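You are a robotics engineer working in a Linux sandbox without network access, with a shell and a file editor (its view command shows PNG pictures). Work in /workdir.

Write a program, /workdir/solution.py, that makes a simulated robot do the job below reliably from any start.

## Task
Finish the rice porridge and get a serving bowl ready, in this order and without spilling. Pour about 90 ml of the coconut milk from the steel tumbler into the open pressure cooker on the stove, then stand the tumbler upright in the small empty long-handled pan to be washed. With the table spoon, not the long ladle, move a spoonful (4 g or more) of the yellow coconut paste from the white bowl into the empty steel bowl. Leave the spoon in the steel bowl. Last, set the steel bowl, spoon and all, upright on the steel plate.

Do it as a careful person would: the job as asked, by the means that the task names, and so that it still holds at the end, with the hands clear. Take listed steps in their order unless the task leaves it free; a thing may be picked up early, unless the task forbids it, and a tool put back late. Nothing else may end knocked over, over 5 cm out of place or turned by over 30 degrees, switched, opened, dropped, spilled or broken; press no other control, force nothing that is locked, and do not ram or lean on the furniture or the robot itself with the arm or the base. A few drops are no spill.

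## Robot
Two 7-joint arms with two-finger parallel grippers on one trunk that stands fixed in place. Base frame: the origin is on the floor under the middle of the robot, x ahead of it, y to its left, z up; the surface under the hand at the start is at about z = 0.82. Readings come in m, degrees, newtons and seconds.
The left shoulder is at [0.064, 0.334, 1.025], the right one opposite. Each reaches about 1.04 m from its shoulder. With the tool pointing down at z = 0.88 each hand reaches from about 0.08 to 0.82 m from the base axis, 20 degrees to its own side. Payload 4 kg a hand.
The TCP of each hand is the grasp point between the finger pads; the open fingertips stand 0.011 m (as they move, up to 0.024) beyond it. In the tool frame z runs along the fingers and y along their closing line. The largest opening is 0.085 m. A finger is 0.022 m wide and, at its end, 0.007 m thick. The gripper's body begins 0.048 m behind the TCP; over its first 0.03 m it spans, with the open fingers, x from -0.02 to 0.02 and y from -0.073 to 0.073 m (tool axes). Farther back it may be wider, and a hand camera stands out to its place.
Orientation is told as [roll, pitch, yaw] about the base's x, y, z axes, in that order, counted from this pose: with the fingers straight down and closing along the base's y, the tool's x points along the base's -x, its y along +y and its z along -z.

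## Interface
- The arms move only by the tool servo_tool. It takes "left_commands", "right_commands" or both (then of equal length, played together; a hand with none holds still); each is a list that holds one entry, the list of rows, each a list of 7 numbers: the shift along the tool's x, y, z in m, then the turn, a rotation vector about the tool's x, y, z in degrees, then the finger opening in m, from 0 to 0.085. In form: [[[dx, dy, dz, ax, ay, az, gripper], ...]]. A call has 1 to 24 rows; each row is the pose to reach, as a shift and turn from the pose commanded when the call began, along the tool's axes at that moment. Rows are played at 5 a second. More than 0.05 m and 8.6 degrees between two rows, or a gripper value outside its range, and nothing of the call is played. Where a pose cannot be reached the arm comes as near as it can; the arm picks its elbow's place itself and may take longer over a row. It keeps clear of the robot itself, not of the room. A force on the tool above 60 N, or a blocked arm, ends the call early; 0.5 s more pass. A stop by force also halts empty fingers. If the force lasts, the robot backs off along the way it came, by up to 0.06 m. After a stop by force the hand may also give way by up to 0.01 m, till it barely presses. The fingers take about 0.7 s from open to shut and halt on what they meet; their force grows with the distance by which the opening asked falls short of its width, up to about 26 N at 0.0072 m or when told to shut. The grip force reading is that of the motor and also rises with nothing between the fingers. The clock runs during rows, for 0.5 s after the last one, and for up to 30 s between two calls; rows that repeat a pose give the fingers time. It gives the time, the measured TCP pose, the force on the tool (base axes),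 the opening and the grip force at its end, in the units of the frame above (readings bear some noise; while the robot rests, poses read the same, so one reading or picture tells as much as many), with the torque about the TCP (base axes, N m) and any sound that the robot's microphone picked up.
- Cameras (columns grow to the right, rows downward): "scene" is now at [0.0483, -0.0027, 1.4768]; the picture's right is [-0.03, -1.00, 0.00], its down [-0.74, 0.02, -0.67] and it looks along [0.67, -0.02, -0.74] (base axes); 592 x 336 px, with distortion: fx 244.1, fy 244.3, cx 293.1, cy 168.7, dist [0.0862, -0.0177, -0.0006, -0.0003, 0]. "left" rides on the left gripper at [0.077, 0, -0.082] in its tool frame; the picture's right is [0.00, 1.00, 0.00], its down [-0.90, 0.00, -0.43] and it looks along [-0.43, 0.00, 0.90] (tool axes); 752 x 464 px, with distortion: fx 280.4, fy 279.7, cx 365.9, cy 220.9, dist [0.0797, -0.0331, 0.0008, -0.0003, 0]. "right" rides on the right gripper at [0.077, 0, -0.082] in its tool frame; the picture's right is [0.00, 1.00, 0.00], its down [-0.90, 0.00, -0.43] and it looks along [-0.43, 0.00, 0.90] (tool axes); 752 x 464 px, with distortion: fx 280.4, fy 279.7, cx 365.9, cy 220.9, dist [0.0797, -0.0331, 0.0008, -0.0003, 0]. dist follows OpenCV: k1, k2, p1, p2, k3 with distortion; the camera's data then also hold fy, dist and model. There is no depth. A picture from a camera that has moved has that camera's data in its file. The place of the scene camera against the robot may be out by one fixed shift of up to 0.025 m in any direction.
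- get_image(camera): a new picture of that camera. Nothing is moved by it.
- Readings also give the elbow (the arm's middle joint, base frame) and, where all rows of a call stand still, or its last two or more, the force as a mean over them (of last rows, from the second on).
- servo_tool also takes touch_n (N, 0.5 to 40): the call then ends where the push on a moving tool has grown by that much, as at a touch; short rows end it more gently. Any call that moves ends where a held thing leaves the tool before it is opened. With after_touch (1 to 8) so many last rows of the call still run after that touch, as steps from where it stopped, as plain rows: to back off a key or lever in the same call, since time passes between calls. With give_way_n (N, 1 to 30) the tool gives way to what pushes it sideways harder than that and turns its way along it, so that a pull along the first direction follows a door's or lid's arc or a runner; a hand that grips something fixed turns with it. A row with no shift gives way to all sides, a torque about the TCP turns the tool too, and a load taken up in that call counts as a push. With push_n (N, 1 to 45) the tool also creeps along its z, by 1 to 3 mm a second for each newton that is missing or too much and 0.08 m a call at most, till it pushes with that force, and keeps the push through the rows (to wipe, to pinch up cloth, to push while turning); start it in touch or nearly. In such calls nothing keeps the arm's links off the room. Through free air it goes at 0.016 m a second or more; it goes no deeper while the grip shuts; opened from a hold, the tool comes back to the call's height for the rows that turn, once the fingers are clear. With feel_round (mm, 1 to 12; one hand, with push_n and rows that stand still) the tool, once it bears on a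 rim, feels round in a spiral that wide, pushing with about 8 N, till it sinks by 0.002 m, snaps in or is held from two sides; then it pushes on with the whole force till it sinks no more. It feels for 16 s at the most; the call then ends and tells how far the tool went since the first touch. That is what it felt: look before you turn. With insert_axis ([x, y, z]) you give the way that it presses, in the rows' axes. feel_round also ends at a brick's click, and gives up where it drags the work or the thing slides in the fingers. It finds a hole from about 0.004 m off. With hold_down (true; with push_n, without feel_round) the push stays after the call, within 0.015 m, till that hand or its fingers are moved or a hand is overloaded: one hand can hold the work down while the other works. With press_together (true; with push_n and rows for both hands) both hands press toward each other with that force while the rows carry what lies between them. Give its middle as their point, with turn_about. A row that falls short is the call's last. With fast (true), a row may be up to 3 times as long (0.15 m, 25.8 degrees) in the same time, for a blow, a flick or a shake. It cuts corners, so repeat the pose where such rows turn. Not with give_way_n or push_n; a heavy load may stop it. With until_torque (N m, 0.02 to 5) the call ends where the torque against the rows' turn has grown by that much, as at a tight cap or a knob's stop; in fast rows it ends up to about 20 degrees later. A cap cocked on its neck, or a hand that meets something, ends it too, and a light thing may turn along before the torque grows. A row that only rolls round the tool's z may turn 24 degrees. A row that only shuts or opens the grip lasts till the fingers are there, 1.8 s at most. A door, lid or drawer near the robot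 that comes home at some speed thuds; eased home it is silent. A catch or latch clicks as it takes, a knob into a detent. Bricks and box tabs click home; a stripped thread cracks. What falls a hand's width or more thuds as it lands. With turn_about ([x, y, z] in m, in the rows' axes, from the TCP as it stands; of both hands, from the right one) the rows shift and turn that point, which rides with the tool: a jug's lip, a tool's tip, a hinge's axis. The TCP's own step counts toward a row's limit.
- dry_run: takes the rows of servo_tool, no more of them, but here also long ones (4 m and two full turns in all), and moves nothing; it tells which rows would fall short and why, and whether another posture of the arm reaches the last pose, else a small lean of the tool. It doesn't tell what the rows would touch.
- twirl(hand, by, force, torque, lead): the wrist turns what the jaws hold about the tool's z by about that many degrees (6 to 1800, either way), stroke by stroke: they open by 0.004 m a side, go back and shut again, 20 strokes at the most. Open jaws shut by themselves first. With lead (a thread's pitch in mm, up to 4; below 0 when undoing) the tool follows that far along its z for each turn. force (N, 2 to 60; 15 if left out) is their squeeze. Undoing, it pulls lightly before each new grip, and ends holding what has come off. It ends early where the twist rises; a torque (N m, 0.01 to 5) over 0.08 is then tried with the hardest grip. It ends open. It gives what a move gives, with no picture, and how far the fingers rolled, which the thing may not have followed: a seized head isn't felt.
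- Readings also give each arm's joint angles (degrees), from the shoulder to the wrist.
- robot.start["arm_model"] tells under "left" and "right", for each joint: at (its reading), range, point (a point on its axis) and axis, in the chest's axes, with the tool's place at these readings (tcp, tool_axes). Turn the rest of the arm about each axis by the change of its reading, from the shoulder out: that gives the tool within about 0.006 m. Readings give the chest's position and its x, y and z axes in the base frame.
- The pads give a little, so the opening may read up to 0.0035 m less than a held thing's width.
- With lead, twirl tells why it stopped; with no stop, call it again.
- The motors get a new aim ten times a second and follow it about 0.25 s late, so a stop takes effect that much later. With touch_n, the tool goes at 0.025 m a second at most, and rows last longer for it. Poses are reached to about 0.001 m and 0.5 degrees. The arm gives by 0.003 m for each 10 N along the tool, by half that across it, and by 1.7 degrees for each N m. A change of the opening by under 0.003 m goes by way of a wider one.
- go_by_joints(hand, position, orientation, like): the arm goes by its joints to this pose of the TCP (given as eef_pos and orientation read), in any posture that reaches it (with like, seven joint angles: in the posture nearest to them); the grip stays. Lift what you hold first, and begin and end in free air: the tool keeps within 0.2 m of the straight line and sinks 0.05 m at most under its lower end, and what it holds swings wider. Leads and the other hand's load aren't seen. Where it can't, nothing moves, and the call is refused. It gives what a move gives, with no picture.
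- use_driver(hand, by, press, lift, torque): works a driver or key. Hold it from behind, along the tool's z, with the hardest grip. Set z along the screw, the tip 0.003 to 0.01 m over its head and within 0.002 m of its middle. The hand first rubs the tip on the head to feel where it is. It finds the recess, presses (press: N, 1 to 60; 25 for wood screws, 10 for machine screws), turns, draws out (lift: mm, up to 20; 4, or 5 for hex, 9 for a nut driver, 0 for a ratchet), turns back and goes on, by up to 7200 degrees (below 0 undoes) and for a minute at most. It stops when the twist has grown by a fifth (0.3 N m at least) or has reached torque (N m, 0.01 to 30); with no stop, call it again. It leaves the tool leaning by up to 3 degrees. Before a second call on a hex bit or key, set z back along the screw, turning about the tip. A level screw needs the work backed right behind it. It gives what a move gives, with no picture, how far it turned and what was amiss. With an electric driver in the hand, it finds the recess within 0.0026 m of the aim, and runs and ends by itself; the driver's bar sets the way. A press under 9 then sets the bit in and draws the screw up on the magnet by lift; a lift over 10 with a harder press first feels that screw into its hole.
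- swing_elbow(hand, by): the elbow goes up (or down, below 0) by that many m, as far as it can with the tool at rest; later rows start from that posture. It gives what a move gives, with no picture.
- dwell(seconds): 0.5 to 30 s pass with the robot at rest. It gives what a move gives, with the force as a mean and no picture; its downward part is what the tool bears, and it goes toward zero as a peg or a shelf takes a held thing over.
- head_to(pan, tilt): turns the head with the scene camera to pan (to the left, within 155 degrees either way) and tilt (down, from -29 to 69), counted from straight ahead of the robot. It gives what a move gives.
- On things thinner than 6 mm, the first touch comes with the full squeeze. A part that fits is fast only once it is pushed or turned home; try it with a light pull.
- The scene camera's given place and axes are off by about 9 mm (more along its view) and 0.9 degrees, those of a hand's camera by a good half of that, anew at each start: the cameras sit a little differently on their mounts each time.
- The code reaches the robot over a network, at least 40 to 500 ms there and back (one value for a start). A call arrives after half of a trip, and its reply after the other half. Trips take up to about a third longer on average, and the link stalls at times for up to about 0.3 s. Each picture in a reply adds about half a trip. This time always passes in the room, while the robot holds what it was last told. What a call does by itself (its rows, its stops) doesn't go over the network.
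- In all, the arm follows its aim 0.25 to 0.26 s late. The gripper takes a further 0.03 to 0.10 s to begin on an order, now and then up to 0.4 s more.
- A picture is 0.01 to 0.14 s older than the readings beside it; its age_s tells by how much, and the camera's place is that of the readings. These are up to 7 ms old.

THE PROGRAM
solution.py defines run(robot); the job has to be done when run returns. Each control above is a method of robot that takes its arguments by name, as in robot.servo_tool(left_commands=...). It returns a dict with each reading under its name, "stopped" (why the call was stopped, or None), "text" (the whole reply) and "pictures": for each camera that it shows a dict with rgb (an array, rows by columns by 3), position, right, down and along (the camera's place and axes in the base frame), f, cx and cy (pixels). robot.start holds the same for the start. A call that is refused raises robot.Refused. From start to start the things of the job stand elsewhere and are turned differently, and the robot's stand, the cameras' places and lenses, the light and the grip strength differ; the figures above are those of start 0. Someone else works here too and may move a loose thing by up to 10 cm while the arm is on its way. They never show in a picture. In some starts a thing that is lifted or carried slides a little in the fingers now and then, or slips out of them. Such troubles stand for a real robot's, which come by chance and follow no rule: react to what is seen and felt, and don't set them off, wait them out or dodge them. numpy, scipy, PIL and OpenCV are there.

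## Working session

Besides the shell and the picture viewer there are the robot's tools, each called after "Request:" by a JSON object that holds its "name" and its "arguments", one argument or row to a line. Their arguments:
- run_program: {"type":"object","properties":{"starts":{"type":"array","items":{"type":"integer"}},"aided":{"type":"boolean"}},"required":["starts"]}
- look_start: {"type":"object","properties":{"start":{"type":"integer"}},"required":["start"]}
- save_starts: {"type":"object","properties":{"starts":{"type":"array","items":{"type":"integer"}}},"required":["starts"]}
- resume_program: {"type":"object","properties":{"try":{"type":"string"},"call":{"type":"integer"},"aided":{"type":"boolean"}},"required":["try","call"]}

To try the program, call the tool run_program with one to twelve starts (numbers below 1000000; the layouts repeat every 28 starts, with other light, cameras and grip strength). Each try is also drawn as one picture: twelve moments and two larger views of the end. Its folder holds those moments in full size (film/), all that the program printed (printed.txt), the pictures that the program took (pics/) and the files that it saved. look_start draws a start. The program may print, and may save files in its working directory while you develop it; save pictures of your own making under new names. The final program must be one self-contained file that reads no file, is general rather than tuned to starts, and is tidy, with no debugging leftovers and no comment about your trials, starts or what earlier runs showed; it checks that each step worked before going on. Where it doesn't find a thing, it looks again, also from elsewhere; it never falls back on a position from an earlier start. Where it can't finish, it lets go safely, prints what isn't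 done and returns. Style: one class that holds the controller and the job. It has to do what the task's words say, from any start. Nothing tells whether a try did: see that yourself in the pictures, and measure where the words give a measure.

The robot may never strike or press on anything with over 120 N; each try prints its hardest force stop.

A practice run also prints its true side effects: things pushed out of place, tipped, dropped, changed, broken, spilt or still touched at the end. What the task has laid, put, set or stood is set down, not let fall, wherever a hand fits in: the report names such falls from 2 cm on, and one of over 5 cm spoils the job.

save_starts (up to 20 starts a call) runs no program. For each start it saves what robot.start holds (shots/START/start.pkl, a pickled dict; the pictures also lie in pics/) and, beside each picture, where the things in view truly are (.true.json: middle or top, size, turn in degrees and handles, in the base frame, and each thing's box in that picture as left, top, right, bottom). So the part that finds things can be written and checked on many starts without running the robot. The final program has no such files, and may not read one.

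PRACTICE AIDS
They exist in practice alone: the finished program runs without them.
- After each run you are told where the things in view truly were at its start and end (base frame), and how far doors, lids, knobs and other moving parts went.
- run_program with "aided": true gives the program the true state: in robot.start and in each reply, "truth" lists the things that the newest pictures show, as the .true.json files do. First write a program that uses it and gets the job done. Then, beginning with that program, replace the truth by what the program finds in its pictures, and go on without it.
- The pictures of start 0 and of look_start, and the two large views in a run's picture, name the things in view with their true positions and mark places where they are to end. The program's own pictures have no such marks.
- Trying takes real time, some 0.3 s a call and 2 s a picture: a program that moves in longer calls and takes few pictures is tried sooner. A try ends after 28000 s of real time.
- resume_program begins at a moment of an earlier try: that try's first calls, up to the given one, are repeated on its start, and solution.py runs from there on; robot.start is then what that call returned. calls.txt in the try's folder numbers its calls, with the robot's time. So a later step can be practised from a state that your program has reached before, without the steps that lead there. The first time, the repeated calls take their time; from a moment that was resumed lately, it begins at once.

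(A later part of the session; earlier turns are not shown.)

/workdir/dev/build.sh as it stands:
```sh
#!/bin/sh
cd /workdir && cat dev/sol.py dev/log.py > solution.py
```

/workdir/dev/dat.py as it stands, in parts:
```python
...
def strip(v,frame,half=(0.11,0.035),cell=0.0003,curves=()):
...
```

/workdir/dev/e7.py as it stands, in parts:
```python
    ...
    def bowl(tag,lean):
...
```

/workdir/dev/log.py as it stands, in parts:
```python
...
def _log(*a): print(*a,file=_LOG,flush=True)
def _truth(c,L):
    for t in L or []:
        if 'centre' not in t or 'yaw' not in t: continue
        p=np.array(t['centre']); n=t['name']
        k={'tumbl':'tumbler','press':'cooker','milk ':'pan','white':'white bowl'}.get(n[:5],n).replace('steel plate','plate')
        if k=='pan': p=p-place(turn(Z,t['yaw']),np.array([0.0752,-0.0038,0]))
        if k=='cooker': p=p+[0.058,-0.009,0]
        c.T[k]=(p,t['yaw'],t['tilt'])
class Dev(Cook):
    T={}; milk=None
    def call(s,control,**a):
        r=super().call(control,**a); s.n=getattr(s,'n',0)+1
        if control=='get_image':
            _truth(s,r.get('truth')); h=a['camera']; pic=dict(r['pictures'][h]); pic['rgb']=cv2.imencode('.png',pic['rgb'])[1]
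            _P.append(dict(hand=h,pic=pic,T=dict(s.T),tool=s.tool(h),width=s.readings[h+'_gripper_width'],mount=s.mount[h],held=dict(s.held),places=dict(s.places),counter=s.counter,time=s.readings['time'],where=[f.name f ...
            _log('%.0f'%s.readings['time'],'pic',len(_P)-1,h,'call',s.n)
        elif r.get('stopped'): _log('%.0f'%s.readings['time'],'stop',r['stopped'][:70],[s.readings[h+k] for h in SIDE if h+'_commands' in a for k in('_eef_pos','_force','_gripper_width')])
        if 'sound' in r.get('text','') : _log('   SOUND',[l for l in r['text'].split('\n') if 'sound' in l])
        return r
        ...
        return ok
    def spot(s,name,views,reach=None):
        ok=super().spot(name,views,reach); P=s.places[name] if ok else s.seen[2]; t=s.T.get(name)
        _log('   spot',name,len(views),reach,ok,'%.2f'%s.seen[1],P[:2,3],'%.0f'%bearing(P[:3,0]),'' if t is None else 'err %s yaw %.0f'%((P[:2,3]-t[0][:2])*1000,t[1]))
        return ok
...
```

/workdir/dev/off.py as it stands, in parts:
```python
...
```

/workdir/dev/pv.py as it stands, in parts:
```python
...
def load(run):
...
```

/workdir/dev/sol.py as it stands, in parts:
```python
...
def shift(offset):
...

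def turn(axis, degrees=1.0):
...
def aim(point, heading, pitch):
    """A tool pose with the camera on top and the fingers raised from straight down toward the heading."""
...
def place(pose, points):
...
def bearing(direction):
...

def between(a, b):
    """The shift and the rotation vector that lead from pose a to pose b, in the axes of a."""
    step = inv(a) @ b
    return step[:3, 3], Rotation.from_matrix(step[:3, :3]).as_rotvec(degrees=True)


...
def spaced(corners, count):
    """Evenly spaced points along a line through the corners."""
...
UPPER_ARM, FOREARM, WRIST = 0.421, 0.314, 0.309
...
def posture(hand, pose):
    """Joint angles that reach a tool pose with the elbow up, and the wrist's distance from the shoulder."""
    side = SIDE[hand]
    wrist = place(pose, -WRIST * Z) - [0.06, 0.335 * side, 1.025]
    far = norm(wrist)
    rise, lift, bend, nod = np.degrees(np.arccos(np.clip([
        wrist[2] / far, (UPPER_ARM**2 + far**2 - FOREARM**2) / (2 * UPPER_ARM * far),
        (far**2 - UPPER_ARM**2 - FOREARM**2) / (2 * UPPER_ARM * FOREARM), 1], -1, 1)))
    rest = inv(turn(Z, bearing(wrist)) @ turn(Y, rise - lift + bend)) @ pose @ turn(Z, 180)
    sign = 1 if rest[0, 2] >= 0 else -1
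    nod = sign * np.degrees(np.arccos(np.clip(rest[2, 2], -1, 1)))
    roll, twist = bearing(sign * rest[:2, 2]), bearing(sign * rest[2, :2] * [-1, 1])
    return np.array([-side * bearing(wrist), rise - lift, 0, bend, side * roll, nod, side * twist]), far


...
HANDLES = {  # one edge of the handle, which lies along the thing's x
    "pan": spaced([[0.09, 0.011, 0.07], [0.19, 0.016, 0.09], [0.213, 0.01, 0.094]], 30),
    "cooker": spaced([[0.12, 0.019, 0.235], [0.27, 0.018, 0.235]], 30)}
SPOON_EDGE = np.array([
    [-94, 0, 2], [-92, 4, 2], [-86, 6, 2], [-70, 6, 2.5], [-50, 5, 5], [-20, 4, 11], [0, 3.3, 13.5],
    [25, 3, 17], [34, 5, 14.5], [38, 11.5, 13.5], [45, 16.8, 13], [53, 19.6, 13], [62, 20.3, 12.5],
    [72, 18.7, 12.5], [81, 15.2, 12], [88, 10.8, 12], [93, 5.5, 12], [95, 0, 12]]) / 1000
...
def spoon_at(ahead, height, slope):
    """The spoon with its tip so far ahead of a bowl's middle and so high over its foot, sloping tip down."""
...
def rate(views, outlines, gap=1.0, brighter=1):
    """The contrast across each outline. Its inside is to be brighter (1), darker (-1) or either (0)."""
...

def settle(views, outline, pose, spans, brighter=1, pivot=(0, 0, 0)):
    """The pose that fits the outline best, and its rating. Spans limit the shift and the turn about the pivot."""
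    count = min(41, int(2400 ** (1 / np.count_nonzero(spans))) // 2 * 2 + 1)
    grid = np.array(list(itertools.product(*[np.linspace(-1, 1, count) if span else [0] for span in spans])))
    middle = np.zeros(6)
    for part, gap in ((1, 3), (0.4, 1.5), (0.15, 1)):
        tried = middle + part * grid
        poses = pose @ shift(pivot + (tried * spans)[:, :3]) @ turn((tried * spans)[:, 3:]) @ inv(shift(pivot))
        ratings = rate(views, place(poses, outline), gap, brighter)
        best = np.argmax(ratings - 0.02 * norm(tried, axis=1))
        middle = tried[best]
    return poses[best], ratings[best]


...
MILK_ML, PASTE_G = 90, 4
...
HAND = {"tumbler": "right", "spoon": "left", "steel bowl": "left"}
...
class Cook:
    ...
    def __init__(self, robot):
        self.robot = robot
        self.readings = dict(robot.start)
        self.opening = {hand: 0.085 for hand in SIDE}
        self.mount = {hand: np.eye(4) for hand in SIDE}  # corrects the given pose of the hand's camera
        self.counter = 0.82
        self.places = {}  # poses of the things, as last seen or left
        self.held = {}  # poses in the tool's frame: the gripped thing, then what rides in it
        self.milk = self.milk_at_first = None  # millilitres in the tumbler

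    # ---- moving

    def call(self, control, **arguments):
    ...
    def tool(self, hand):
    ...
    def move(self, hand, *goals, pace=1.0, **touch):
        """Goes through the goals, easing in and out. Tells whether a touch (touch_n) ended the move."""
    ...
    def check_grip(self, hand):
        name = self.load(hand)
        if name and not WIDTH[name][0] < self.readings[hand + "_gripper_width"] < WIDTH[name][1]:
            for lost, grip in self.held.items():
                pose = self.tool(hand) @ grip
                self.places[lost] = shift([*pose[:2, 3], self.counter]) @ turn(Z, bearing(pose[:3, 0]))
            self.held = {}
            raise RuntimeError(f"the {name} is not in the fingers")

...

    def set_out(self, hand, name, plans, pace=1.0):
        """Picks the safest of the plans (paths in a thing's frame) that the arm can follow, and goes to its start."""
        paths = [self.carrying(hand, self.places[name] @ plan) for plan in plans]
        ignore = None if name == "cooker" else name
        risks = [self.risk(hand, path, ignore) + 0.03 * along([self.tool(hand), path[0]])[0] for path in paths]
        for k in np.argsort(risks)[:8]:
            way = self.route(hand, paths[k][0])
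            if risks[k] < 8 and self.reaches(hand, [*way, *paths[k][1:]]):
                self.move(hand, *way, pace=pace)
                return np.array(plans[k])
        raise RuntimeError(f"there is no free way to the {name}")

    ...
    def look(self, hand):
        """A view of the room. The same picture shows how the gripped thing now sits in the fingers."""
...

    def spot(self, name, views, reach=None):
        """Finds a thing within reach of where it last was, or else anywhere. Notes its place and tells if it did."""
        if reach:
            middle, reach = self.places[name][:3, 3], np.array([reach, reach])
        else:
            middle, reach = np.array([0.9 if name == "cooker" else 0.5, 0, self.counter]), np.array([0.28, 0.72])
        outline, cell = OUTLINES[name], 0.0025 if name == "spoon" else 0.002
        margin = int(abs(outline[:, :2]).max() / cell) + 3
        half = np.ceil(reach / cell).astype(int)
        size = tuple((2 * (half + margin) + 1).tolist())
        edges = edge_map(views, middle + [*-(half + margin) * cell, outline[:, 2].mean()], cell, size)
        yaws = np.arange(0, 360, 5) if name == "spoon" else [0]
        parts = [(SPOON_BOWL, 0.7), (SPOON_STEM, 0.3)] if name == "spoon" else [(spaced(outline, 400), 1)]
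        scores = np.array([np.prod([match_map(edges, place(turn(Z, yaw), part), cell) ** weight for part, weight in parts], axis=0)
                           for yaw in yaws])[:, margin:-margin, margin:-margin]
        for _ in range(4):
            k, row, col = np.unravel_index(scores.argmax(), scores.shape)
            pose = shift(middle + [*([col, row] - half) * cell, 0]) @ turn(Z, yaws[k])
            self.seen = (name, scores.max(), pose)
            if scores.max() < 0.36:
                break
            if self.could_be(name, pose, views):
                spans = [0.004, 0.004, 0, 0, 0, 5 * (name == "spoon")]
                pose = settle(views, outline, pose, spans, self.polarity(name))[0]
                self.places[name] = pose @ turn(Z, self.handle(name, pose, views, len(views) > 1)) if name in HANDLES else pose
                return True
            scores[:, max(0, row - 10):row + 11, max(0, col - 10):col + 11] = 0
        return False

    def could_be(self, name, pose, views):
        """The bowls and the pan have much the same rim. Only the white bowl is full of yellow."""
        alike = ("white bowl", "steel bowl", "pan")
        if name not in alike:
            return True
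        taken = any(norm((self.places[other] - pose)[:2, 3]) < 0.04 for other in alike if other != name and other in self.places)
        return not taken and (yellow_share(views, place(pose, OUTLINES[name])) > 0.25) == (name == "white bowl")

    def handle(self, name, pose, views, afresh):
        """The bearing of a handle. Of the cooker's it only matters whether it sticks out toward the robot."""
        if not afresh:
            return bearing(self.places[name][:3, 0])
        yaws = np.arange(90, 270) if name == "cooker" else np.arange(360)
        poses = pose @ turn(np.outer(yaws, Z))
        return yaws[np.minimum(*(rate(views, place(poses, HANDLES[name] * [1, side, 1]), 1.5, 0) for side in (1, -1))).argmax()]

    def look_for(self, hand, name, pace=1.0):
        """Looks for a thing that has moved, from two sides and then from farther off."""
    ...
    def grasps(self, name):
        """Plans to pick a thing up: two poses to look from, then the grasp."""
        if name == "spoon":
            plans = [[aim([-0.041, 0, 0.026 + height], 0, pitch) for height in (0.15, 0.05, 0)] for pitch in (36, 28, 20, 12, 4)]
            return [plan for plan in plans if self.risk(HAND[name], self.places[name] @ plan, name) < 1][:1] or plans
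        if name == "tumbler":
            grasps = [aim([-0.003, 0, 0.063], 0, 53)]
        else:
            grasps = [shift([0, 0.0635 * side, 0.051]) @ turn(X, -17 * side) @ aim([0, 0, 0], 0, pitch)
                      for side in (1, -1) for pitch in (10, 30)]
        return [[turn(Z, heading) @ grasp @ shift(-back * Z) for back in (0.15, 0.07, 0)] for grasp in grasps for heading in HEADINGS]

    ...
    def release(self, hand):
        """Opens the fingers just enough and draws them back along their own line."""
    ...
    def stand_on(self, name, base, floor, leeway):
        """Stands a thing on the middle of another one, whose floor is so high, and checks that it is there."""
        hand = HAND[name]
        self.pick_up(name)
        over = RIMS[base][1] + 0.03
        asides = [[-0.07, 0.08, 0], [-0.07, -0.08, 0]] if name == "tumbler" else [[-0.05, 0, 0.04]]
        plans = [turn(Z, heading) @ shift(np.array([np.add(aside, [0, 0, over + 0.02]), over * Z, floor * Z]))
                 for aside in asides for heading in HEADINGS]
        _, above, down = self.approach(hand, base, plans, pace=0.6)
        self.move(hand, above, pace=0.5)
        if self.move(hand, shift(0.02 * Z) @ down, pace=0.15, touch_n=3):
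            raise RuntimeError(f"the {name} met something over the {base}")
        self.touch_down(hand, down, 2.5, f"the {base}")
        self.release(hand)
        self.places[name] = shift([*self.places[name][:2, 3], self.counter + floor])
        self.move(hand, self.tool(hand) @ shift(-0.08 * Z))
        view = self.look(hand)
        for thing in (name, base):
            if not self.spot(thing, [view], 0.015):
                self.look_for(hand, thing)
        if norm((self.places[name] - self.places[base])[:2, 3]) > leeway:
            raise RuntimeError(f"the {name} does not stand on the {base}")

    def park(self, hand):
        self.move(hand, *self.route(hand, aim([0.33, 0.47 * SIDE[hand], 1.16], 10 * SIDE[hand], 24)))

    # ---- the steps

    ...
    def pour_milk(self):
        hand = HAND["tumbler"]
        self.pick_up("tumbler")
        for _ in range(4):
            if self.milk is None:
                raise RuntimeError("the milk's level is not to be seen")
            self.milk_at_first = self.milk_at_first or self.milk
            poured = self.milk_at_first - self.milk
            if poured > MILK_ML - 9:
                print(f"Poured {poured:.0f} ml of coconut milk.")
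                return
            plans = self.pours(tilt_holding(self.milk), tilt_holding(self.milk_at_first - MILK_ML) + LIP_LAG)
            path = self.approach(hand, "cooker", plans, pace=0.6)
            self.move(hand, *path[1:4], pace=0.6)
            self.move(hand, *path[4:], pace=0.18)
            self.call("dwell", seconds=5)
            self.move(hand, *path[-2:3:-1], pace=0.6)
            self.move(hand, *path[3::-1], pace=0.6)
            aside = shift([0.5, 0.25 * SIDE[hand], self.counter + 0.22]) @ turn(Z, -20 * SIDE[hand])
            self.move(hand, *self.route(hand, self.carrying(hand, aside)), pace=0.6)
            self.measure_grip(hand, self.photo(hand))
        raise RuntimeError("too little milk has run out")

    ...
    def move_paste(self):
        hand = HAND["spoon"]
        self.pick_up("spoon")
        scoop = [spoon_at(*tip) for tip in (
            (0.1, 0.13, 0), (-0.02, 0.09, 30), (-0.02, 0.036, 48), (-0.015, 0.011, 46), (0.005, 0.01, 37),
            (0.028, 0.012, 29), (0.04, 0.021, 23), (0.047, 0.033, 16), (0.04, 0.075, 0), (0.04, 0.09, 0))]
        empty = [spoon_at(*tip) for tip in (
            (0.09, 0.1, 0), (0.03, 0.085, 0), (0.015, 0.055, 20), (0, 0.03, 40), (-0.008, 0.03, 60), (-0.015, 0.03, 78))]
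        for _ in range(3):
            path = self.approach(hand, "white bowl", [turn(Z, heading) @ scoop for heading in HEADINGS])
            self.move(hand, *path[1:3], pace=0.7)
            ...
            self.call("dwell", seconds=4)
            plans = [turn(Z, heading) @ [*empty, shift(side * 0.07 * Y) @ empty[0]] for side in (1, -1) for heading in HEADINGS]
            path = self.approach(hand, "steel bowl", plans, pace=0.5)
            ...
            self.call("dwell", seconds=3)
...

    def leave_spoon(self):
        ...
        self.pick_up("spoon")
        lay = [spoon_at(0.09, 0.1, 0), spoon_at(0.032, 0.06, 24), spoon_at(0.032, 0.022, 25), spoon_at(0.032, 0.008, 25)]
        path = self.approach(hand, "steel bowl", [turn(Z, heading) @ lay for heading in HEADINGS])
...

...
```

```bash
cd /workdir && python3 - <<'E'
import re
s=open('dev/sol.py').read()
def rep(a,b):
    global s
    assert s.count(a)==1,(s.count(a),a)
    s=s.replace(a,b)
rep('''    rise, lift, bend, nod = np.degrees(np.arccos(np.clip([
        wrist[2] / far, (UPPER_ARM**2 + far**2 - FOREARM**2) / (2 * UPPER_ARM * far),
        (far**2 - UPPER_ARM**2 - FOREARM**2) / (2 * UPPER_ARM * FOREARM), 1], -1, 1)))''',
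'''    rise, lift, bend = np.degrees(np.arccos(np.clip([
        wrist[2] / far, (UPPER_ARM**2 + far**2 - FOREARM**2) / (2 * UPPER_ARM * far),
        (far**2 - UPPER_ARM**2 - FOREARM**2) / (2 * UPPER_ARM * FOREARM)], -1, 1)))''')
rep('''    def spot(self, name, views, reach=None):''','''    def spot(self, name, views, reach=None, least=0.36):''')
rep('''            if scores.max() < 0.36:''','''            if scores.max() < least:''')
rep('''if name in HANDLES else pose
                return True''','''if name in HANDLES else pose
                if name == "steel bowl" and self.spoon_laid:
                    self.spot_laid_spoon(views)
                return True''')
rep('''    def could_be(self''','''    def spot_laid_spoon(self, views):
        """Finds the spoon's handle where it leans over the steel bowl's rim. Notes its place and tells if it did."""
        turned = self.places["steel bowl"] @ turn(np.outer(np.arange(360), Z))
        poses = np.concatenate([turned @ shift(aside * Y) @ spoon_at(0.032, 0.008, 26) for aside in (-0.006, 0, 0.006)])
        ratings = rate_handle(views, poses, spaced(SPOON_EDGE[2:8], 30))
        self.seen = ("laid", ratings.max(), poses[ratings.argmax()])
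        if ratings.max() > 0.14:
            self.places["spoon"] = poses[ratings.argmax()]
        return ratings.max() > 0.14

    def could_be(self''')
rep('''        poses = pose @ turn(np.outer(yaws, Z))
        return yaws[np.minimum(*(rate(views, place(poses, HANDLES[name] * [1, side, 1]), 1.5, 0) for side in (1, -1))).argmax()]''',
'''        return yaws[rate_handle(views, pose @ turn(np.outer(yaws, Z)), HANDLES[name]).argmax()]''')
rep('''def settle(views''','''def rate_handle(views, poses, edge):
    """The contrast of a handle at each pose. Both its edge and the mirror image of that have to show."""
    return np.minimum(*(rate(views, place(poses, edge * [1, side, 1]), 1.5, 0) for side in (1, -1)))


def settle(views''')
rep('''        self.milk = self.milk_at_first = None  # millilitres in the tumbler
''','''        self.milk = self.milk_at_first = None  # millilitres in the tumbler
        self.spoon_laid = False
''')
rep('''        self.move(hand, self.tool(hand) @ shift(-0.08 * Z))
        view = self.look(hand)
        for thing in (name, base):
            if not self.spot(thing, [view], 0.015):
                self.look_for(hand, thing)
        if norm((self.places[name] - self.places[base])[:2, 3]) > leeway:
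            raise RuntimeError(f"the {name} does not stand on the {base}")
''','''        views = [self.look(hand)]
        self.move(hand, self.tool(hand) @ shift(-0.08 * Z))
        views.append(self.look(hand))
        for thing in (name, base):
            if not self.spot(thing, views, 0.015, least=0.2):  # steel on steel shows faint edges
                self.look_for(hand, thing)
        if norm((self.places[name] - self.places[base])[:2, 3]) > leeway:
            raise RuntimeError(f"the {name} does not stand on the {base}")
        return views
''')
rep('''        self.release(hand)
        self.look(hand)

    def serve_bowl(self):
        self.stand_on("steel bowl", "plate", 0.002, 0.03)
        self.park(HAND["steel bowl"])
''','''        self.release(hand)
        views = [self.look(hand)]
        self.move(hand, shift(0.06 * Z) @ self.tool(hand))
        self.spoon_laid = self.spot_laid_spoon([*views, self.look(hand)])
        if not self.spoon_laid:
            self.places["spoon"] = upright(self.places["spoon"], self.counter)
            raise RuntimeError("the spoon does not lean in the steel bowl")

    def serve_bowl(self):
        views = self.stand_on("steel bowl", "plate", 0.002, 0.03)
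        self.park(HAND["steel bowl"])
        if not self.spot_laid_spoon(views):
            print("The spoon is no longer to be seen in the steel bowl.")
''')
rep('''            for lost, grip in self.held.items():
                pose = self.tool(hand) @ grip
                self.places[lost] = shift([*pose[:2, 3], self.counter]) @ turn(Z, bearing(pose[:3, 0]))
''','''            self.places.update({thing: upright(self.tool(hand) @ grip, self.counter) for thing, grip in self.held.items()})
''')
rep('''        self.places[name] = shift([*self.places[name][:2, 3], self.counter + floor])
''','''        self.places[name] = upright(self.places[name], self.counter + floor)
''')
rep('''def between(a, b):''','''def upright(pose, height):
    return shift([*pose[:2, 3], height]) @ turn(Z, bearing(pose[:3, 0]))


def between(a, b):''')
rep('''turn(X, -17 * side) @ aim([0, 0, 0], 0, pitch)
''','''turn(X, -17 * side) @ aim([-0.0002 * pitch, 0, 0], 0, pitch)
''')
rep('''            (0.1, 0.13, 0), (-0.02, 0.09, 30),''','''            (0.055, 0.11, 0), (-0.02, 0.09, 30),''')
rep('''            (0.09, 0.1, 0), (0.03, 0.085, 0),''','''            (0.055, 0.1, 0), (0.03, 0.085, 0),''')
rep('''shift(side * 0.07 * Y) @ empty[0]]''','''shift([-0.015, side * 0.035, 0]) @ empty[0]]''')
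rep('''lay = [spoon_at(0.09, 0.1, 0),''','''lay = [spoon_at(0.055, 0.1, 0),''')
rep('''            if poured > MILK_ML - 9:''','''            if poured > MILK_ML - 12:''')
open('dev/sol.py','w').write(s)

s=open('dev/log.py').read()
rep('''    def spot(s,name,views,reach=None):
        ok=super().spot(name,views,reach);''','''    def spot_laid_spoon(s,views):
        ok=super().spot_laid_spoon(views); t=s.T.get('spoon')
        _log('   laid',len(views),ok,'%.2f'%s.seen[1],'yaw %.0f'%bearing(s.seen[2][:3,0]),'' if t is None else 'true %d %d'%t[1:]); s.seen=s.seen0; return ok
    def could_be(s,*a):
        s.seen0=s.seen; return super().could_be(*a)
    def spot(s,name,views,reach=None,least=0.36):
        ok=super().spot(name,views,reach,least);''')
rep('''    def set_out(''','''        if WEIGH and n=='tumbler' and traceback.extract_stack()[-2].name in('pick_up','pour_milk'):
            _log('   weigh %.3f'%np.mean([s.call('dwell',seconds=30)[hand+'_mean force'][2] for _ in range(WEIGH)]))
    def set_out(''')
rep('''_P=[]
''','''_P=[]; WEIGH=2
''')
rep('''if control=='get_image':
            _truth(s,r.get('truth')); h=a['camera'];''','''if control=='get_image':
            _truth(s,r.get('truth')); h=a['camera'];''')
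rep('''        if k=='cooker': p=p+[0.058,-0.009,0]
''','''        if k=='cooker':
            if 'cooker' in c.T: continue
            p=p+[0.058,-0.009,0]
''')
open('dev/log.py','w').write(s)
E
cat > dev/br.py <<'E'
"""brief of logs: python3 dev/br.py 011 [patterns]"""
import sys,glob,re
for f in sorted(glob.glob('/workdir/runs/%s*/log.txt'%sys.argv[1]),key=lambda f:(f.split('_start')[0],int(re.findall(r'start(\d+)',f)[0]))):
    print('#',f.split('/')[-2]); pat=sys.argv[2] if len(sys.argv)>2 else 'TROUBLE|False|dry_run|SOUND'
    for l in open(f):
        if re.search(pat,l): print('  ',re.sub(' +',' ',l.strip())[:170])
E
dev/build.sh
```

```text
(no output)
```

Request:
{"name": "run_program", "arguments": {
  "starts": [1,2,3,4,5,6],
  "aided": true
}}

```text
start 1: the program ran to its end; ended at 293 s after 78 calls; force stops 0; side effects: none; picture: runs/011_start1/film.png
truly, at the start (base frame, m): tumbler of coconut milk middle [0.702, -0.104, 0.866], turned -86.0 degrees; pressure cooker middle [0.893, 0.008, 1.003], turned -90.0 degrees; milk pan middle [0.608, -0.36, 0.869], turned -172.0 degrees; spoon middle [0.384, 0.145, 0.829], turned -47.0 degrees; white bowl of coconut paste middle [0.578, 0.122, 0.85], turned 79.0 degrees; steel bowl middle [0.391, 0.352, 0.845], turned 86.0 degrees; steel plate top [0.461, -0.09, 0.821], turned 82.0 degrees; right burner knob middle [0.766, -0.341, 0.873], turned to 0.0 degrees (shut 0.0, open 180.0); steel plate middle [0.461, -0.09, 0.83], turned 82.0 degrees; lighter button middle [0.817, -0.182, 0.916], slid to -0.0 (shut 0.0, open 0.014); ladle middle [0.418, -0.677, 0.825], turned -89.0 degrees
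truly, at the end (base frame, m): tumbler of coconut milk middle [0.684, -0.353, 0.872], turned -14.0 degrees; pressure cooker middle [0.893, 0.008, 1.003], turned -90.0 degrees; milk pan middle [0.608, -0.36, 0.869], turned -172.0 degrees; spoon middle [0.384, 0.145, 0.829], turned -47.0 degrees; white bowl of coconut paste middle [0.578, 0.122, 0.85], turned 79.0 degrees; steel bowl middle [0.391, 0.352, 0.845], turned 86.0 degrees; steel plate top [0.461, -0.09, 0.821], turned 82.0 degrees; ladle middle [0.418, -0.677, 0.825], turned -89.0 degrees
truly, parts that move: right burner knob turns from 0 (shut) to 180 (open) degrees: 0 at the start, 0 to 0 on the way, -0 at the end; lighter button slides from 0 (shut) to 14 (open) mm: -0 at the start, -0 to -0 on the way, -0 at the end; left burner knob turns from 0 (shut) to 180 (open) degrees: 0 at the start, 0 to 0 on the way, -0 at the end
Poured 89 ml of coconut milk.
Trouble: the right hand did not get there: out of reach.
Trouble: there is no free way to the tumbler.
Trouble: there is no free way to the tumbler.
Trouble: there is no free way to the tumbler.
Not done: stand the tumbler in the pan; move a spoonful of paste into the steel bowl; leave the spoon in the steel bowl; set the steel bowl on the plate.

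start 2: the program ran to its end; ended at 470 s after 163 calls; force stops 0; side effects: none; picture: runs/011_start2/film.png
truly, at the start (base frame, m): tumbler of coconut milk middle [0.593, -0.064, 0.866], turned 6.0 degrees; pressure cooker middle [0.893, 0.008, 1.003], turned -90.0 degrees; milk pan middle [0.637, -0.355, 0.869], turned -90.0 degrees; spoon middle [0.411, 0.099, 0.829], turned -79.0 degrees; white bowl of coconut paste middle [0.561, 0.056, 0.85], turned 90.0 degrees; steel bowl middle [0.592, 0.439, 0.845], turned 35.0 degrees; steel plate top [0.435, -0.199, 0.821], turned 89.0 degrees; steel plate middle [0.435, -0.199, 0.83], turned 89.0 degrees; right burner knob middle [0.766, -0.341, 0.873], turned to 0.0 degrees (shut 0.0, open 180.0); lighter button middle [0.817, -0.182, 0.916], slid to -0.0 (shut 0.0, open 0.014); ladle middle [0.418, -0.677, 0.825], turned -89.0 degrees
truly, at the end (base frame, m): tumbler of coconut milk middle [0.638, -0.278, 0.871], turned -107.0 degrees; pressure cooker middle [0.893, 0.008, 1.003], turned -90.0 degrees; milk pan middle [0.637, -0.355, 0.869], turned -90.0 degrees; spoon middle [0.475, -0.155, 0.871], turned -131.0 degrees; white bowl of coconut paste middle [0.561, 0.056, 0.85], turned 89.0 degrees; steel bowl middle [0.436, -0.199, 0.849], turned -38.0 degrees; steel plate top [0.435, -0.199, 0.821], turned 89.0 degrees; ladle middle [0.418, -0.677, 0.825], turned -89.0 degrees; steel plate middle [0.435, -0.199, 0.83], turned 89.0 degrees
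truly, parts that move: right burner knob turns from 0 (shut) to 180 (open) degrees: 0 at the start, 0 to 0 on the way, 0 at the end; lighter button slides from 0 (shut) to 14 (open) mm: -0 at the start, -0 to -0 on the way, -0 at the end; left burner knob turns from 0 (shut) to 180 (open) degrees: 0 at the start, 0 to 0 on the way, 0 at the end; left pot cupboard door turns from 0 (shut) to 108 (open) degrees: 0 at the start, 0 to 0 on the way, 0 at the end; right pot cupboard door turns from 0 (shut) to 108 (open) degrees: 0 at the start, 0 to 0 on the way, 0 at the end; top left drawer unit drawer slides from 0 (shut) to 475 (open) mm: 0 at the start, 0 to 0 on the way, 0 at the end; second left drawer unit drawer slides from 0 (shut) to 475 (open) mm: 0 at the start, 0 to 0 on the way, 0 at the end; left store cupboard door turns from 0 (shut) to 108 (open) degrees: 0 at the start, 0 to 0 on the way, 0 at the end
Poured 90 ml of coconut milk.
Moved about 14 g of coconut paste.
The job is done.

start 3: the program ran to its end; ended at 432 s after 145 calls; force stops 0; side effects: none; picture: runs/011_start3/film.png
truly, at the start (base frame, m): tumbler of coconut milk middle [0.61, -0.04, 0.866], turned -177.0 degrees; pressure cooker middle [0.893, 0.058, 1.003], turned -90.0 degrees; milk pan middle [0.626, -0.441, 0.869], turned -97.0 degrees; spoon middle [0.414, 0.123, 0.829], turned -34.0 degrees; white bowl of coconut paste middle [0.59, 0.15, 0.85], turned -90.0 degrees; steel bowl middle [0.551, 0.421, 0.845], turned -144.0 degrees; steel plate top [0.415, -0.128, 0.821], turned -88.0 degrees; steel plate middle [0.415, -0.128, 0.83], turned -88.0 degrees; ladle middle [0.418, -0.627, 0.825], turned -89.0 degrees
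truly, at the end (base frame, m): tumbler of coconut milk middle [0.633, -0.363, 0.871], turned 69.0 degrees; pressure cooker middle [0.893, 0.058, 1.003], turned -90.0 degrees; milk pan middle [0.626, -0.441, 0.869], turned -97.0 degrees; spoon middle [0.45, -0.093, 0.869], turned -133.0 degrees; white bowl of coconut paste middle [0.59, 0.15, 0.85], turned -90.0 degrees; steel bowl middle [0.416, -0.13, 0.849], turned 144.0 degrees; steel plate top [0.415, -0.128, 0.821], turned -88.0 degrees; ladle middle [0.418, -0.627, 0.825], turned -89.0 degrees
truly, parts that move: right burner knob turns from 0 (shut) to 180 (open) degrees: 0 at the start, 0 to 0 on the way, 0 at the end; left burner knob turns from 0 (shut) to 180 (open) degrees: 0 at the start, 0 to 0 on the way, 0 at the end; lighter button slides from 0 (shut) to 14 (open) mm: -0 at the start, -0 to -0 on the way, -0 at the end; right pot cupboard door turns from 0 (shut) to 108 (open) degrees: 0 at the start, 0 to 0 on the way, 0 at the end; left pot cupboard door turns from 0 (shut) to 108 (open) degrees: 0 at the start, 0 to 0 on the way, 0 at the end; top left drawer unit drawer slides from 0 (shut) to 475 (open) mm: 0 at the start, 0 to 0 on the way, 0 at the end; second left drawer unit drawer slides from 0 (shut) to 475 (open) mm: 0 at the start, 0 to 0 on the way, 0 at the end
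Poured 88 ml of coconut milk.
Moved about 11 g of coconut paste.
The job is done.

start 4: the program ran to its end; ended at 406 s after 155 calls; force stops 0; side effects: none; picture: runs/011_start4/film.png
truly, at the start (base frame, m): tumbler of coconut milk middle [0.65, -0.034, 0.866], turned 116.0 degrees; pressure cooker middle [0.843, 0.058, 1.003], turned -90.0 degrees; milk pan middle [0.445, -0.362, 0.869], turned -176.0 degrees; spoon middle [0.336, 0.264, 0.829], turned 87.0 degrees; white bowl of coconut paste middle [0.542, 0.133, 0.85], turned -137.0 degrees; steel bowl middle [0.451, 0.522, 0.845], turned 158.0 degrees; steel plate top [0.4, -0.09, 0.821], turned -90.0 degrees; ladle middle [0.368, -0.627, 0.825], turned -89.0 degrees; steel plate middle [0.4, -0.09, 0.83], turned -90.0 degrees; right burner knob middle [0.716, -0.291, 0.873], turned to 0.0 degrees (shut 0.0, open 180.0)
truly, at the end (base frame, m): tumbler of coconut milk middle [0.521, -0.361, 0.871], turned 7.0 degrees; pressure cooker middle [0.843, 0.058, 1.003], turned -90.0 degrees; milk pan middle [0.445, -0.362, 0.869], turned -176.0 degrees; spoon middle [0.492, 0.088, 0.878], turned 25.0 degrees; white bowl of coconut paste middle [0.542, 0.133, 0.85], turned -137.0 degrees; steel bowl middle [0.451, 0.522, 0.845], turned 158.0 degrees; steel plate top [0.4, -0.09, 0.821], turned -90.0 degrees; ladle middle [0.368, -0.627, 0.825], turned -89.0 degrees
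truly, parts that move: right burner knob turns from 0 (shut) to 180 (open) degrees: 0 at the start, 0 to 0 on the way, 0 at the end; left burner knob turns from 0 (shut) to 180 (open) degrees: 0 at the start, 0 to 0 on the way, 0 at the end; lighter button slides from 0 (shut) to 14 (open) mm: -0 at the start, -0 to -0 on the way, -0 at the end; left pot cupboard door turns from 0 (shut) to 108 (open) degrees: 0 at the start, 0 to 0 on the way, 0 at the end; right pot cupboard door turns from 0 (shut) to 108 (open) degrees: 0 at the start, 0 to 0 on the way, 0 at the end
Poured 87 ml of coconut milk.
Trouble: the spoon is not in the fingers.
Trouble: the spoon is not in the fingers.
Trouble: the spoon is not to be seen.
Trouble: the spoon is not to be seen.
Not done: move a spoonful of paste into the steel bowl; leave the spoon in the steel bowl; set the steel bowl on the plate.

start 5: the program ran to its end; ended at 440 s after 162 calls; force stops 0; side effects: none; picture: runs/011_start5/film.png
truly, at the start (base frame, m): tumbler of coconut milk middle [0.703, -0.044, 0.866], turned 103.0 degrees; pressure cooker middle [0.893, 0.008, 1.003], turned -90.0 degrees; milk pan middle [0.625, -0.553, 0.869], turned -73.0 degrees; spoon middle [0.398, 0.228, 0.829], turned 110.0 degrees; white bowl of coconut paste middle [0.591, 0.112, 0.85], turned 3.0 degrees; steel bowl middle [0.555, 0.305, 0.845], turned -175.0 degrees; steel plate top [0.517, -0.1, 0.821], turned 75.0 degrees; steel plate middle [0.517, -0.1, 0.83], turned 75.0 degrees; ladle middle [0.418, -0.677, 0.825], turned -89.0 degrees
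truly, at the end (base frame, m): tumbler of coconut milk middle [0.606, -0.481, 0.871], turned 61.0 degrees; pressure cooker middle [0.893, 0.008, 1.003], turned -90.0 degrees; milk pan middle [0.625, -0.553, 0.869], turned -73.0 degrees; spoon middle [0.463, -0.105, 0.868], turned 2.0 degrees; white bowl of coconut paste middle [0.591, 0.112, 0.85], turned 3.0 degrees; steel bowl middle [0.51, -0.1, 0.849], turned 126.0 degrees; steel plate top [0.517, -0.1, 0.821], turned 75.0 degrees; ladle middle [0.418, -0.677, 0.825], turned -89.0 degrees
truly, parts that move: right burner knob turns from 0 (shut) to 180 (open) degrees: 0 at the start, 0 to 0 on the way, 0 at the end; left burner knob turns from 0 (shut) to 180 (open) degrees: 0 at the start, 0 to 0 on the way, 0 at the end; lighter button slides from 0 (shut) to 14 (open) mm: -0 at the start, -0 to -0 on the way, -0 at the end; left pot cupboard door turns from 0 (shut) to 108 (open) degrees: 0 at the start, 0 to 0 on the way, 0 at the end; top left drawer unit drawer slides from 0 (shut) to 475 (open) mm: 0 at the start, 0 to 0 on the way, 0 at the end
Poured 91 ml of coconut milk.
Moved about 9 g of coconut paste.
The job is done.

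start 6: the program ran to its end; ended at 402 s after 152 calls; force stops 0; side effects: none; picture: runs/011_start6/film.png
truly, at the start (base frame, m): tumbler of coconut milk middle [0.669, -0.017, 0.866], turned 88.0 degrees; pressure cooker middle [0.893, 0.008, 1.003], turned -90.0 degrees; milk pan middle [0.661, -0.359, 0.869], turned -85.0 degrees; spoon middle [0.376, 0.294, 0.829], turned 92.0 degrees; white bowl of coconut paste middle [0.451, 0.072, 0.85], turned -176.0 degrees; steel bowl middle [0.505, 0.459, 0.845], turned -122.0 degrees; steel plate top [0.415, -0.181, 0.821], turned 9.0 degrees; steel plate middle [0.415, -0.181, 0.83], turned 9.0 degrees; ladle middle [0.418, -0.677, 0.825], turned -89.0 degrees
truly, at the end (base frame, m): tumbler of coconut milk middle [0.656, -0.283, 0.871], turned -17.0 degrees; pressure cooker middle [0.893, 0.008, 1.003], turned -90.0 degrees; milk pan middle [0.661, -0.359, 0.869], turned -85.0 degrees; spoon middle [0.442, -0.141, 0.868], turned -124.0 degrees; white bowl of coconut paste middle [0.451, 0.072, 0.85], turned -176.0 degrees; steel bowl middle [0.414, -0.182, 0.849], turned 145.0 degrees; steel plate top [0.415, -0.181, 0.821], turned 9.0 degrees; ladle middle [0.418, -0.677, 0.825], turned -89.0 degrees
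truly, parts that move: right burner knob turns from 0 (shut) to 180 (open) degrees: 0 at the start, 0 to 0 on the way, 0 at the end; left burner knob turns from 0 (shut) to 180 (open) degrees: 0 at the start, 0 to 0 on the way, 0 at the end; lighter button slides from 0 (shut) to 14 (open) mm: -0 at the start, -0 to -0 on the way, -0 at the end; left pot cupboard door turns from 0 (shut) to 108 (open) degrees: 0 at the start, 0 to 0 on the way, 0 at the end; right pot cupboard door turns from 0 (shut) to 108 (open) degrees: 0 at the start, 0 to 0 on the way, 0 at the end; top left drawer unit drawer slides from 0 (shut) to 475 (open) mm: 0 at the start, 0 to 0 on the way, 0 at the end; second left drawer unit drawer slides from 0 (shut) to 475 (open) mm: 0 at the start, 0 to 0 on the way, 0 at the end
Poured 87 ml of coconut milk.
Moved about 9 g of coconut paste.
The job is done.
```

```bash
cd /workdir; python3 dev/br.py 011 'TROUBLE|False|dry_run|SOUND|weigh|milk|laid|paste' | cut -c1-130
```

```text
# 011_start1
   55 == pour_milk call 28
   grip tumbler [-2.602 0. 0.412] [-0. 1.638 0. ] w 0.0653 milk 149.8 err [-0.067 -0.666 -1.152] tilt 0/2
   weigh -2.210
   grip tumbler [-0.996 -0.3 -0.37 ] [-0. 0.627 0. ] w 0.0653 milk 147.5 err [ 0.428 -1.792 -0.642] tilt 2/0
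   grip tumbler [2.254 0.225 0.625] [-0. -0.16 0. ] w 0.0646 milk 60.8 err [-0.245 -1.216 -0.424] tilt 1/0
   weigh -1.335
   dry_run says no
   dry_run says no
   dry_run says no
   dry_run says no
   grip tumbler [-0.434 0.4 0. ] [ 0. -0.041 0. ] w 0.0646 milk 59.7 err [ 0.981 -0.112 -0.727] tilt 1/0
   269 TROUBLE the right hand did not get there: out of reach call 73
   270 TROUBLE there is no free way to the tumbler call 74
   276 TROUBLE there is no free way to the tumbler call 75
   282 TROUBLE there is no free way to the tumbler call 76
# 011_start2
   65 == pour_milk call 28
   grip tumbler [-2.348 -0.3 -0.336] [ 0. 1.668 -0. ] w 0.0655 milk 154.6 err [ 0.575 -1.182 -1.328] tilt 0/2
   weigh -2.215
   grip tumbler [-1.063 1.175 -3.106] [ 0. 1.173 -0. ] w 0.0655 milk 159.2 err [-0.861 -1.293 -4.478] tilt 2/1
   grip tumbler [ 1.453 -0.525 4.653] [-0. -1.419 -0. ] w 0.0655 milk 64.7 err [-0.831 -1.287 0.212] tilt 3/1
   weigh -1.375
   grip tumbler [-0.042 -0.075 -0.749] [ 0. -0.288 0. ] w 0.0655 milk 64.2 err [-0.803 0.675 -0.601] tilt 2/0
   297 == move_paste call 72
   spot spoon 1 0.015 False 0.22 [0.409 0.093] -75 err [-14.131 75.35 ] yaw -79
   paste 14.1
   laid 2 True 0.22 yaw -58 true -60 28
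   laid 1 True 0.23 yaw -58 true -60 28
   laid 1 True 0.17 yaw -62 true -60 28
   laid 2 True 0.30 yaw -132 true -131 27
   laid 2 True 0.30 yaw -132 true -131 27
# 011_start3
   64 == pour_milk call 28
   grip tumbler [-3.089 -1.225 0.677] [-0. 1.945 0. ] w 0.0637 milk 147.6 err [-0.319 -1.109 -1.535] tilt 1/2
   weigh -2.220
   grip tumbler [-0.899 0.7 -3.718] [-0. 1.511 0. ] w 0.0637 milk 157.1 err [-0.749 -0.846 -5.506] tilt 2/1
   grip tumbler [ 2.395 -0.35 4.671] [ 0. -1.823 -0. ] w 0.0637 milk 59.2 err [-0.277 -0.212 -0.607] tilt 3/2
   weigh -1.355
   grip tumbler [ 0.109 0.15 -0.998] [ 0. -0.383 0. ] w 0.0637 milk 58.9 err [-0.529 0.466 -1.416] tilt 1/0
   293 == move_paste call 72
   paste 11.4
   laid 2 True 0.33 yaw -61 true -60 26
   laid 1 True 0.28 yaw -58 true -60 26
   laid 1 True 0.30 yaw -60 true -60 26
   laid 2 True 0.34 yaw -134 true -133 25
   laid 2 True 0.34 yaw -134 true -133 25
# 011_start4
   59 == pour_milk call 28
   grip tumbler [-1.868 -0. 0.026] [ 0. 1.365 -0. ] w 0.0656 milk 150.5 err [-1.004 -1.643 -0.86 ] tilt 0/2
   weigh -2.235
   grip tumbler [ 0.378 -0.5 -0.34 ] [-0. 1.588 0. ] w 0.0642 milk 149.6 err [-0.148 -3.095 -1.376] tilt 2/2
   grip tumbler [1.932 0.3 0.382] [-0. -0.713 -0. ] w 0.0642 milk 63.1 err [ 0.255 -2.184 -0.285] tilt 2/1
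   weigh -1.390
   grip tumbler [0.317 1.05 0.379] [ 0. -0.514 -0. ] w 0.0642 milk 63.2 err [-0.811 0.652 -0.004] tilt 1/0
   290 == move_paste call 73
   312 TROUBLE the spoon is not in the fingers call 86
   315 == move_paste call 88
   343 TROUBLE the spoon is not in the fingers call 108
   344 == move_paste call 109
   spot spoon 1 0.015 False 0.20 [0.476 0.077] 25 err [-15.586 -10.758] yaw 25
   spot spoon 2 0.13 False 0.27 [0.371 0.007] -175 err [-120.586 -80.758] yaw 25
   spot spoon 4 0.25 False 0.35 [ 0.296 -0.11 ] -90 err [-195.586 -198.258] yaw 25
   370 TROUBLE the spoon is not to be seen call 131
   370 == move_paste call 131
   spot spoon 1 0.015 False 0.19 [0.469 0.075] 50 err [-23.086 -13.258] yaw 25
   spot spoon 2 0.13 False 0.27 [0.374 0.007] -175 err [-118.086 -80.758] yaw 25
   spot spoon 4 0.25 False 0.35 [ 0.291 -0.08 ] 85 err [-200.586 -168.258] yaw 25
   400 TROUBLE the spoon is not to be seen call 153
# 011_start5
   60 == pour_milk call 28
   grip tumbler [-2.142 -0.15 0.019] [-0. 1.16 0. ] w 0.0659 milk 150.4 err [-0.778 -1.683 -0.443] tilt 0/1
   weigh -2.210
   grip tumbler [-0.763 -0.275 -0.366] [-0. 0.795 0. ] w 0.0659 milk 150.4 err [ 0.106 -1.549 -1.257] tilt 2/1
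   grip tumbler [1.804 0.25 0.637] [ 0. -0.947 0. ] w 0.0659 milk 59.4 err [ 0.241 -1.276 -0.398] tilt 2/1
   weigh -1.340
   grip tumbler [-0.429 0.275 0. ] [ 0. -0.045 -0. ] w 0.0659 milk 60.0 err [-0.708 -0.167 -0.566] tilt 1/0
   284 == move_paste call 72
   spot spoon 1 0.015 False 0.34 [0.393 0.237] 130 err [ 17.927 -36.699] yaw 111
   paste 9.3
   laid 2 True 0.20 yaw 59 true 60 27
   laid 1 True 0.37 yaw 60 true 60 27
   laid 1 True 0.28 yaw 67 true 60 27
   laid 2 True 0.34 yaw 0 true 2 25
   laid 2 True 0.34 yaw 0 true 2 25
# 011_start6
   56 == pour_milk call 28
   grip tumbler [ 0.249 -1. -0.998] [ 0. 0.347 -0. ] w 0.0655 milk 153.9 err [-0.727 -0.839 -0.58 ] tilt 0/0
   weigh -2.240
   grip tumbler [-0.862 0.975 -4.24 ] [0. 0.857 0. ] w 0.0655 milk 158.3 err [-1.846 -0.152 -4.793] tilt 1/1
   grip tumbler [ 0.238 -1.425 4. ] [-0. -0.15 0. ] w 0.0648 milk 66.7 err [-1.11 -0.64 -1.733] tilt 1/0
   weigh -1.390
   grip tumbler [-0.499 -0.075 0.625] [ 0. -0.189 0. ] w 0.0648 milk 66.7 err [-1.47 1.158 -0.628] tilt 1/0
   274 == move_paste call 72
   dry_run says no
   dry_run says no
   dry_run says no
   dry_run says no
   dry_run says no
   dry_run says no
   paste 8.5
   laid 2 True 0.20 yaw -29 true -30 25
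   laid 1 True 0.21 yaw -25 true -30 25
   laid 1 True 0.34 yaw -25 true -30 25
   laid 2 True 0.25 yaw -125 true -124 25
   laid 2 True 0.25 yaw -125 true -124 25
```

```bash
cd /workdir && sed -n '/== stand_tumbler/,$p' runs/011_start1/log.txt | head -20 | cut -c1-170;  sed -n '/== move_paste/,$p' runs/011_start4/log.txt | head -60 | cut -c1-170
```

```text
245 == stand_tumbler call 57
   dry_run says no
   dry_run says no
   dry_run says no
   dry_run says no
252 at pan heading 87 risk 2.67 [-23.3, 53.0, 23.6, 57.7, 119.5, -110.0, -50.1]
253 pic 13 right call 65
   grip tumbler [-0.434  0.4    0.   ] [ 0.    -0.041  0.   ] w 0.0646 milk 59.7 err [ 0.981 -0.112 -0.727] tilt 1/0
   spot pan 1 0.015 True 0.52 [ 0.685 -0.352] -173 err [1.623 0.897] yaw -172
262 stop stopped in row 9 (right hand): the force on the tool changed by as muc [[0.6837, -0.3546, 0.8872], [0.5, 0.5, 0.3], 0.0646]
266 pic 14 right call 72
269 TROUBLE the right hand did not get there: out of reach call 73
269 == back_off call 73
269 == stand_tumbler call 73
270 TROUBLE there is no free way to the tumbler call 74
270 == back_off call 74
270 == stand_tumbler call 74
276 TROUBLE there is no free way to the tumbler call 75
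276 == back_off call 75
276 == stand_tumbler call 75
290 == move_paste call 73
296 at spoon heading 88 risk 0.61 [-86.2, -42.1, -97.7, 104.2, -6.3, 76.1, -97.6]
297 pic 16 left call 78
   spot spoon 1 0.015 True 0.69 [0.336 0.265] 86 err [0.323 0.805] yaw 87
301 pic 17 left call 81
   spot spoon 1 0.015 True 0.67 [0.337 0.266] 86 err [1.092 1.765] yaw 87
306 stop stopped in row 6 (left hand): the force on the tool changed by as much [[0.3354, 0.2241, 0.8459], [0.3, 0.3, 1.1], 0.0239]
312 stop stopped in row 9 (left hand): the held thing left the tool; the comman [[0.335, 0.2238, 0.9358], [-0.4, 0.9, -0.4], 0.0]
312 TROUBLE the spoon is not in the fingers call 86
312 == back_off call 86
315 == move_paste call 88
318 at spoon heading 86 risk 0.60 [-85.1, -39.4, -99.4, 105.1, -3.6, 74.8, -99.0]
319 pic 18 left call 93
   spot spoon 1 0.015 True 0.65 [0.326 0.252] 82 err [-4.517  1.656] yaw 86
324 pic 19 left call 96
   spot spoon 1 0.015 True 0.67 [0.333 0.251] 87 err [1.52  1.087] yaw 86
329 stop stopped in row 6 (left hand): the force on the tool changed by as much [[0.3309, 0.2098, 0.8457], [0.0, -0.8, 0.6], 0.0241]
335 pic 20 left call 103
   grip spoon [-3.434 -1.767  6.667] [ -0.   -10.75  -0.  ] w 0.0099  err [-0.252 -2.979  5.856] tilt 13/10
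338 at white bowl heading 50 risk 0.05 [-107.4, -41.0, -128.6, 86.7, -6.7, 60.2, -77.4]
340 pic 21 left call 107
   grip spoon [-18.779   0.033  -6.21 ] [ 0.    13.625 -0.   ] w 0.0099  err [-12.505 -14.386  -0.313] tilt 17/13
   spot white bowl 1 0.015 True 0.77 [0.543 0.132] 0 err [ 1.21 -0.6 ] yaw -137
343 TROUBLE the spoon is not in the fingers call 108
343 == back_off call 108
344 == move_paste call 109
348 at spoon heading 50 risk 0.48 [-95.3, -43.3, -123.9, 79.6, 1.2, 70.8, -88.4]
350 pic 22 left call 114
   spot spoon 1 0.015 False 0.20 [0.476 0.077] 25 err [-15.586 -10.758] yaw 25
354 pic 23 left call 117
356 at spoon heading 20 risk 0.03 [-85.0, -35.0, -131.0, 83.9, 3.4, 62.5, -74.7]
358 pic 24 left call 121
362 pic 25 left call 124
   spot spoon 2 0.13 False 0.27 [0.371 0.007] -175 err [-120.586  -80.758] yaw 25
365 at spoon heading -10 risk 0.00 [-48.9, -0.5, -121.3, 99.5, 28.1, 67.4, -70.3]
367 pic 26 left call 128
370 pic 27 left call 131
   spot spoon 4 0.25 False 0.35 [ 0.296 -0.11 ] -90 err [-195.586 -198.258] yaw 25
370 TROUBLE the spoon is not to be seen call 131
370 == back_off call 131
370 == move_paste call 131
377 at spoon heading 50 risk 0.48 [-94.0, -45.6, -119.5, 78.7, -2.4, 71.7, -84.8]
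379 pic 28 left call 136
   spot spoon 1 0.015 False 0.19 [0.469 0.075] 50 err [-23.086 -13.258] yaw 25
382 pic 29 left call 139
385 at spoon heading 20 risk 0.03 [-82.8, -36.4, -126.5, 84.2, 0.1, 61.8, -72.0]
387 pic 30 left call 143
391 pic 31 left call 146
   spot spoon 2 0.13 False 0.27 [0.374 0.007] -175 err [-118.086  -80.758] yaw 25
395 at spoon heading -10 risk 0.00 [-41.4, -2.0, -112.0, 99.3, 26.2, 66.7, -68.4]
396 pic 32 left call 150
400 pic 33 left call 153
   spot spoon 4 0.25 False 0.35 [ 0.291 -0.08 ] 85 err [-200.586 -168.258] yaw 25
400 TROUBLE the spoon is not to be seen call 153
400 == back_off call 153
400 == let_go call 153
```

```bash
cd /workdir && python3 dev/pv.py 011_start4 out/a.png 3 0.66 17 18 19 20 21 22; sed -n '82,110p' runs/011_start4/calls.txt | cut -c1-220; cat > dev/t6.py <<'E'
from off import *
P=pv.load('011_start4')
for k in (17,18,19,20,21,22):
    p=P[k]; T=p['T']['spoon']; print(k,T,p['tool'][:3,3],place(inv(p['tool']),T[0])*1000,p['width'])
E
python3 dev/t6.py
```

```text
82 303.9 s servo_tool
83 305.9 s servo_tool
84 307.2 s servo_tool
85 308.9 s servo_tool
86 311.8 s servo_tool
87 313.2 s servo_tool
88 314.9 s servo_tool
89 316.3 s servo_tool
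90 316.8 s dry_run
91 318.1 s servo_tool
92 319.4 s dwell
93 319.7 s get_image
94 322.2 s servo_tool
95 323.6 s dwell
96 323.8 s get_image
97 326.6 s servo_tool
98 328.6 s servo_tool
99 329.9 s servo_tool
100 331.2 s servo_tool
101 333.8 s servo_tool
102 335.1 s dwell
103 335.3 s get_image
104 336.4 s dry_run
105 338.5 s servo_tool
106 339.9 s dwell
107 340.1 s get_image
108 343.1 s servo_tool
109 344.2 s servo_tool
110 345.6 s servo_tool
17 (array([0.336, 0.264, 0.829]), 87.0, 0) [0.332 0.225 0.897] [-8.899  1.118 78.008] 0.0239
18 (array([0.331, 0.25 , 0.829]), 86.0, 14) [0.335 0.224 0.996] [-77.726  -4.986 149.97 ] 0.0241
19 (array([0.331, 0.25 , 0.829]), 86.0, 14) [0.32  0.211 0.896] [-6.364  4.61  77.743] 0.0241
20 (array([0.334, 0.25 , 0.919]), 84.0, 13) [0.331 0.211 0.936] [21.598  1.259 36.786] 0.0099
21 (array([0.518, 0.102, 0.918]), 47.0, 17) [0.494 0.075 0.942] [22.114  1.503 36.919] 0.0099
22 (array([0.492, 0.088, 0.878]), 25.0, 35) [0.457 0.031 0.995] [-14.78  -10.901 133.627] 0.024
```

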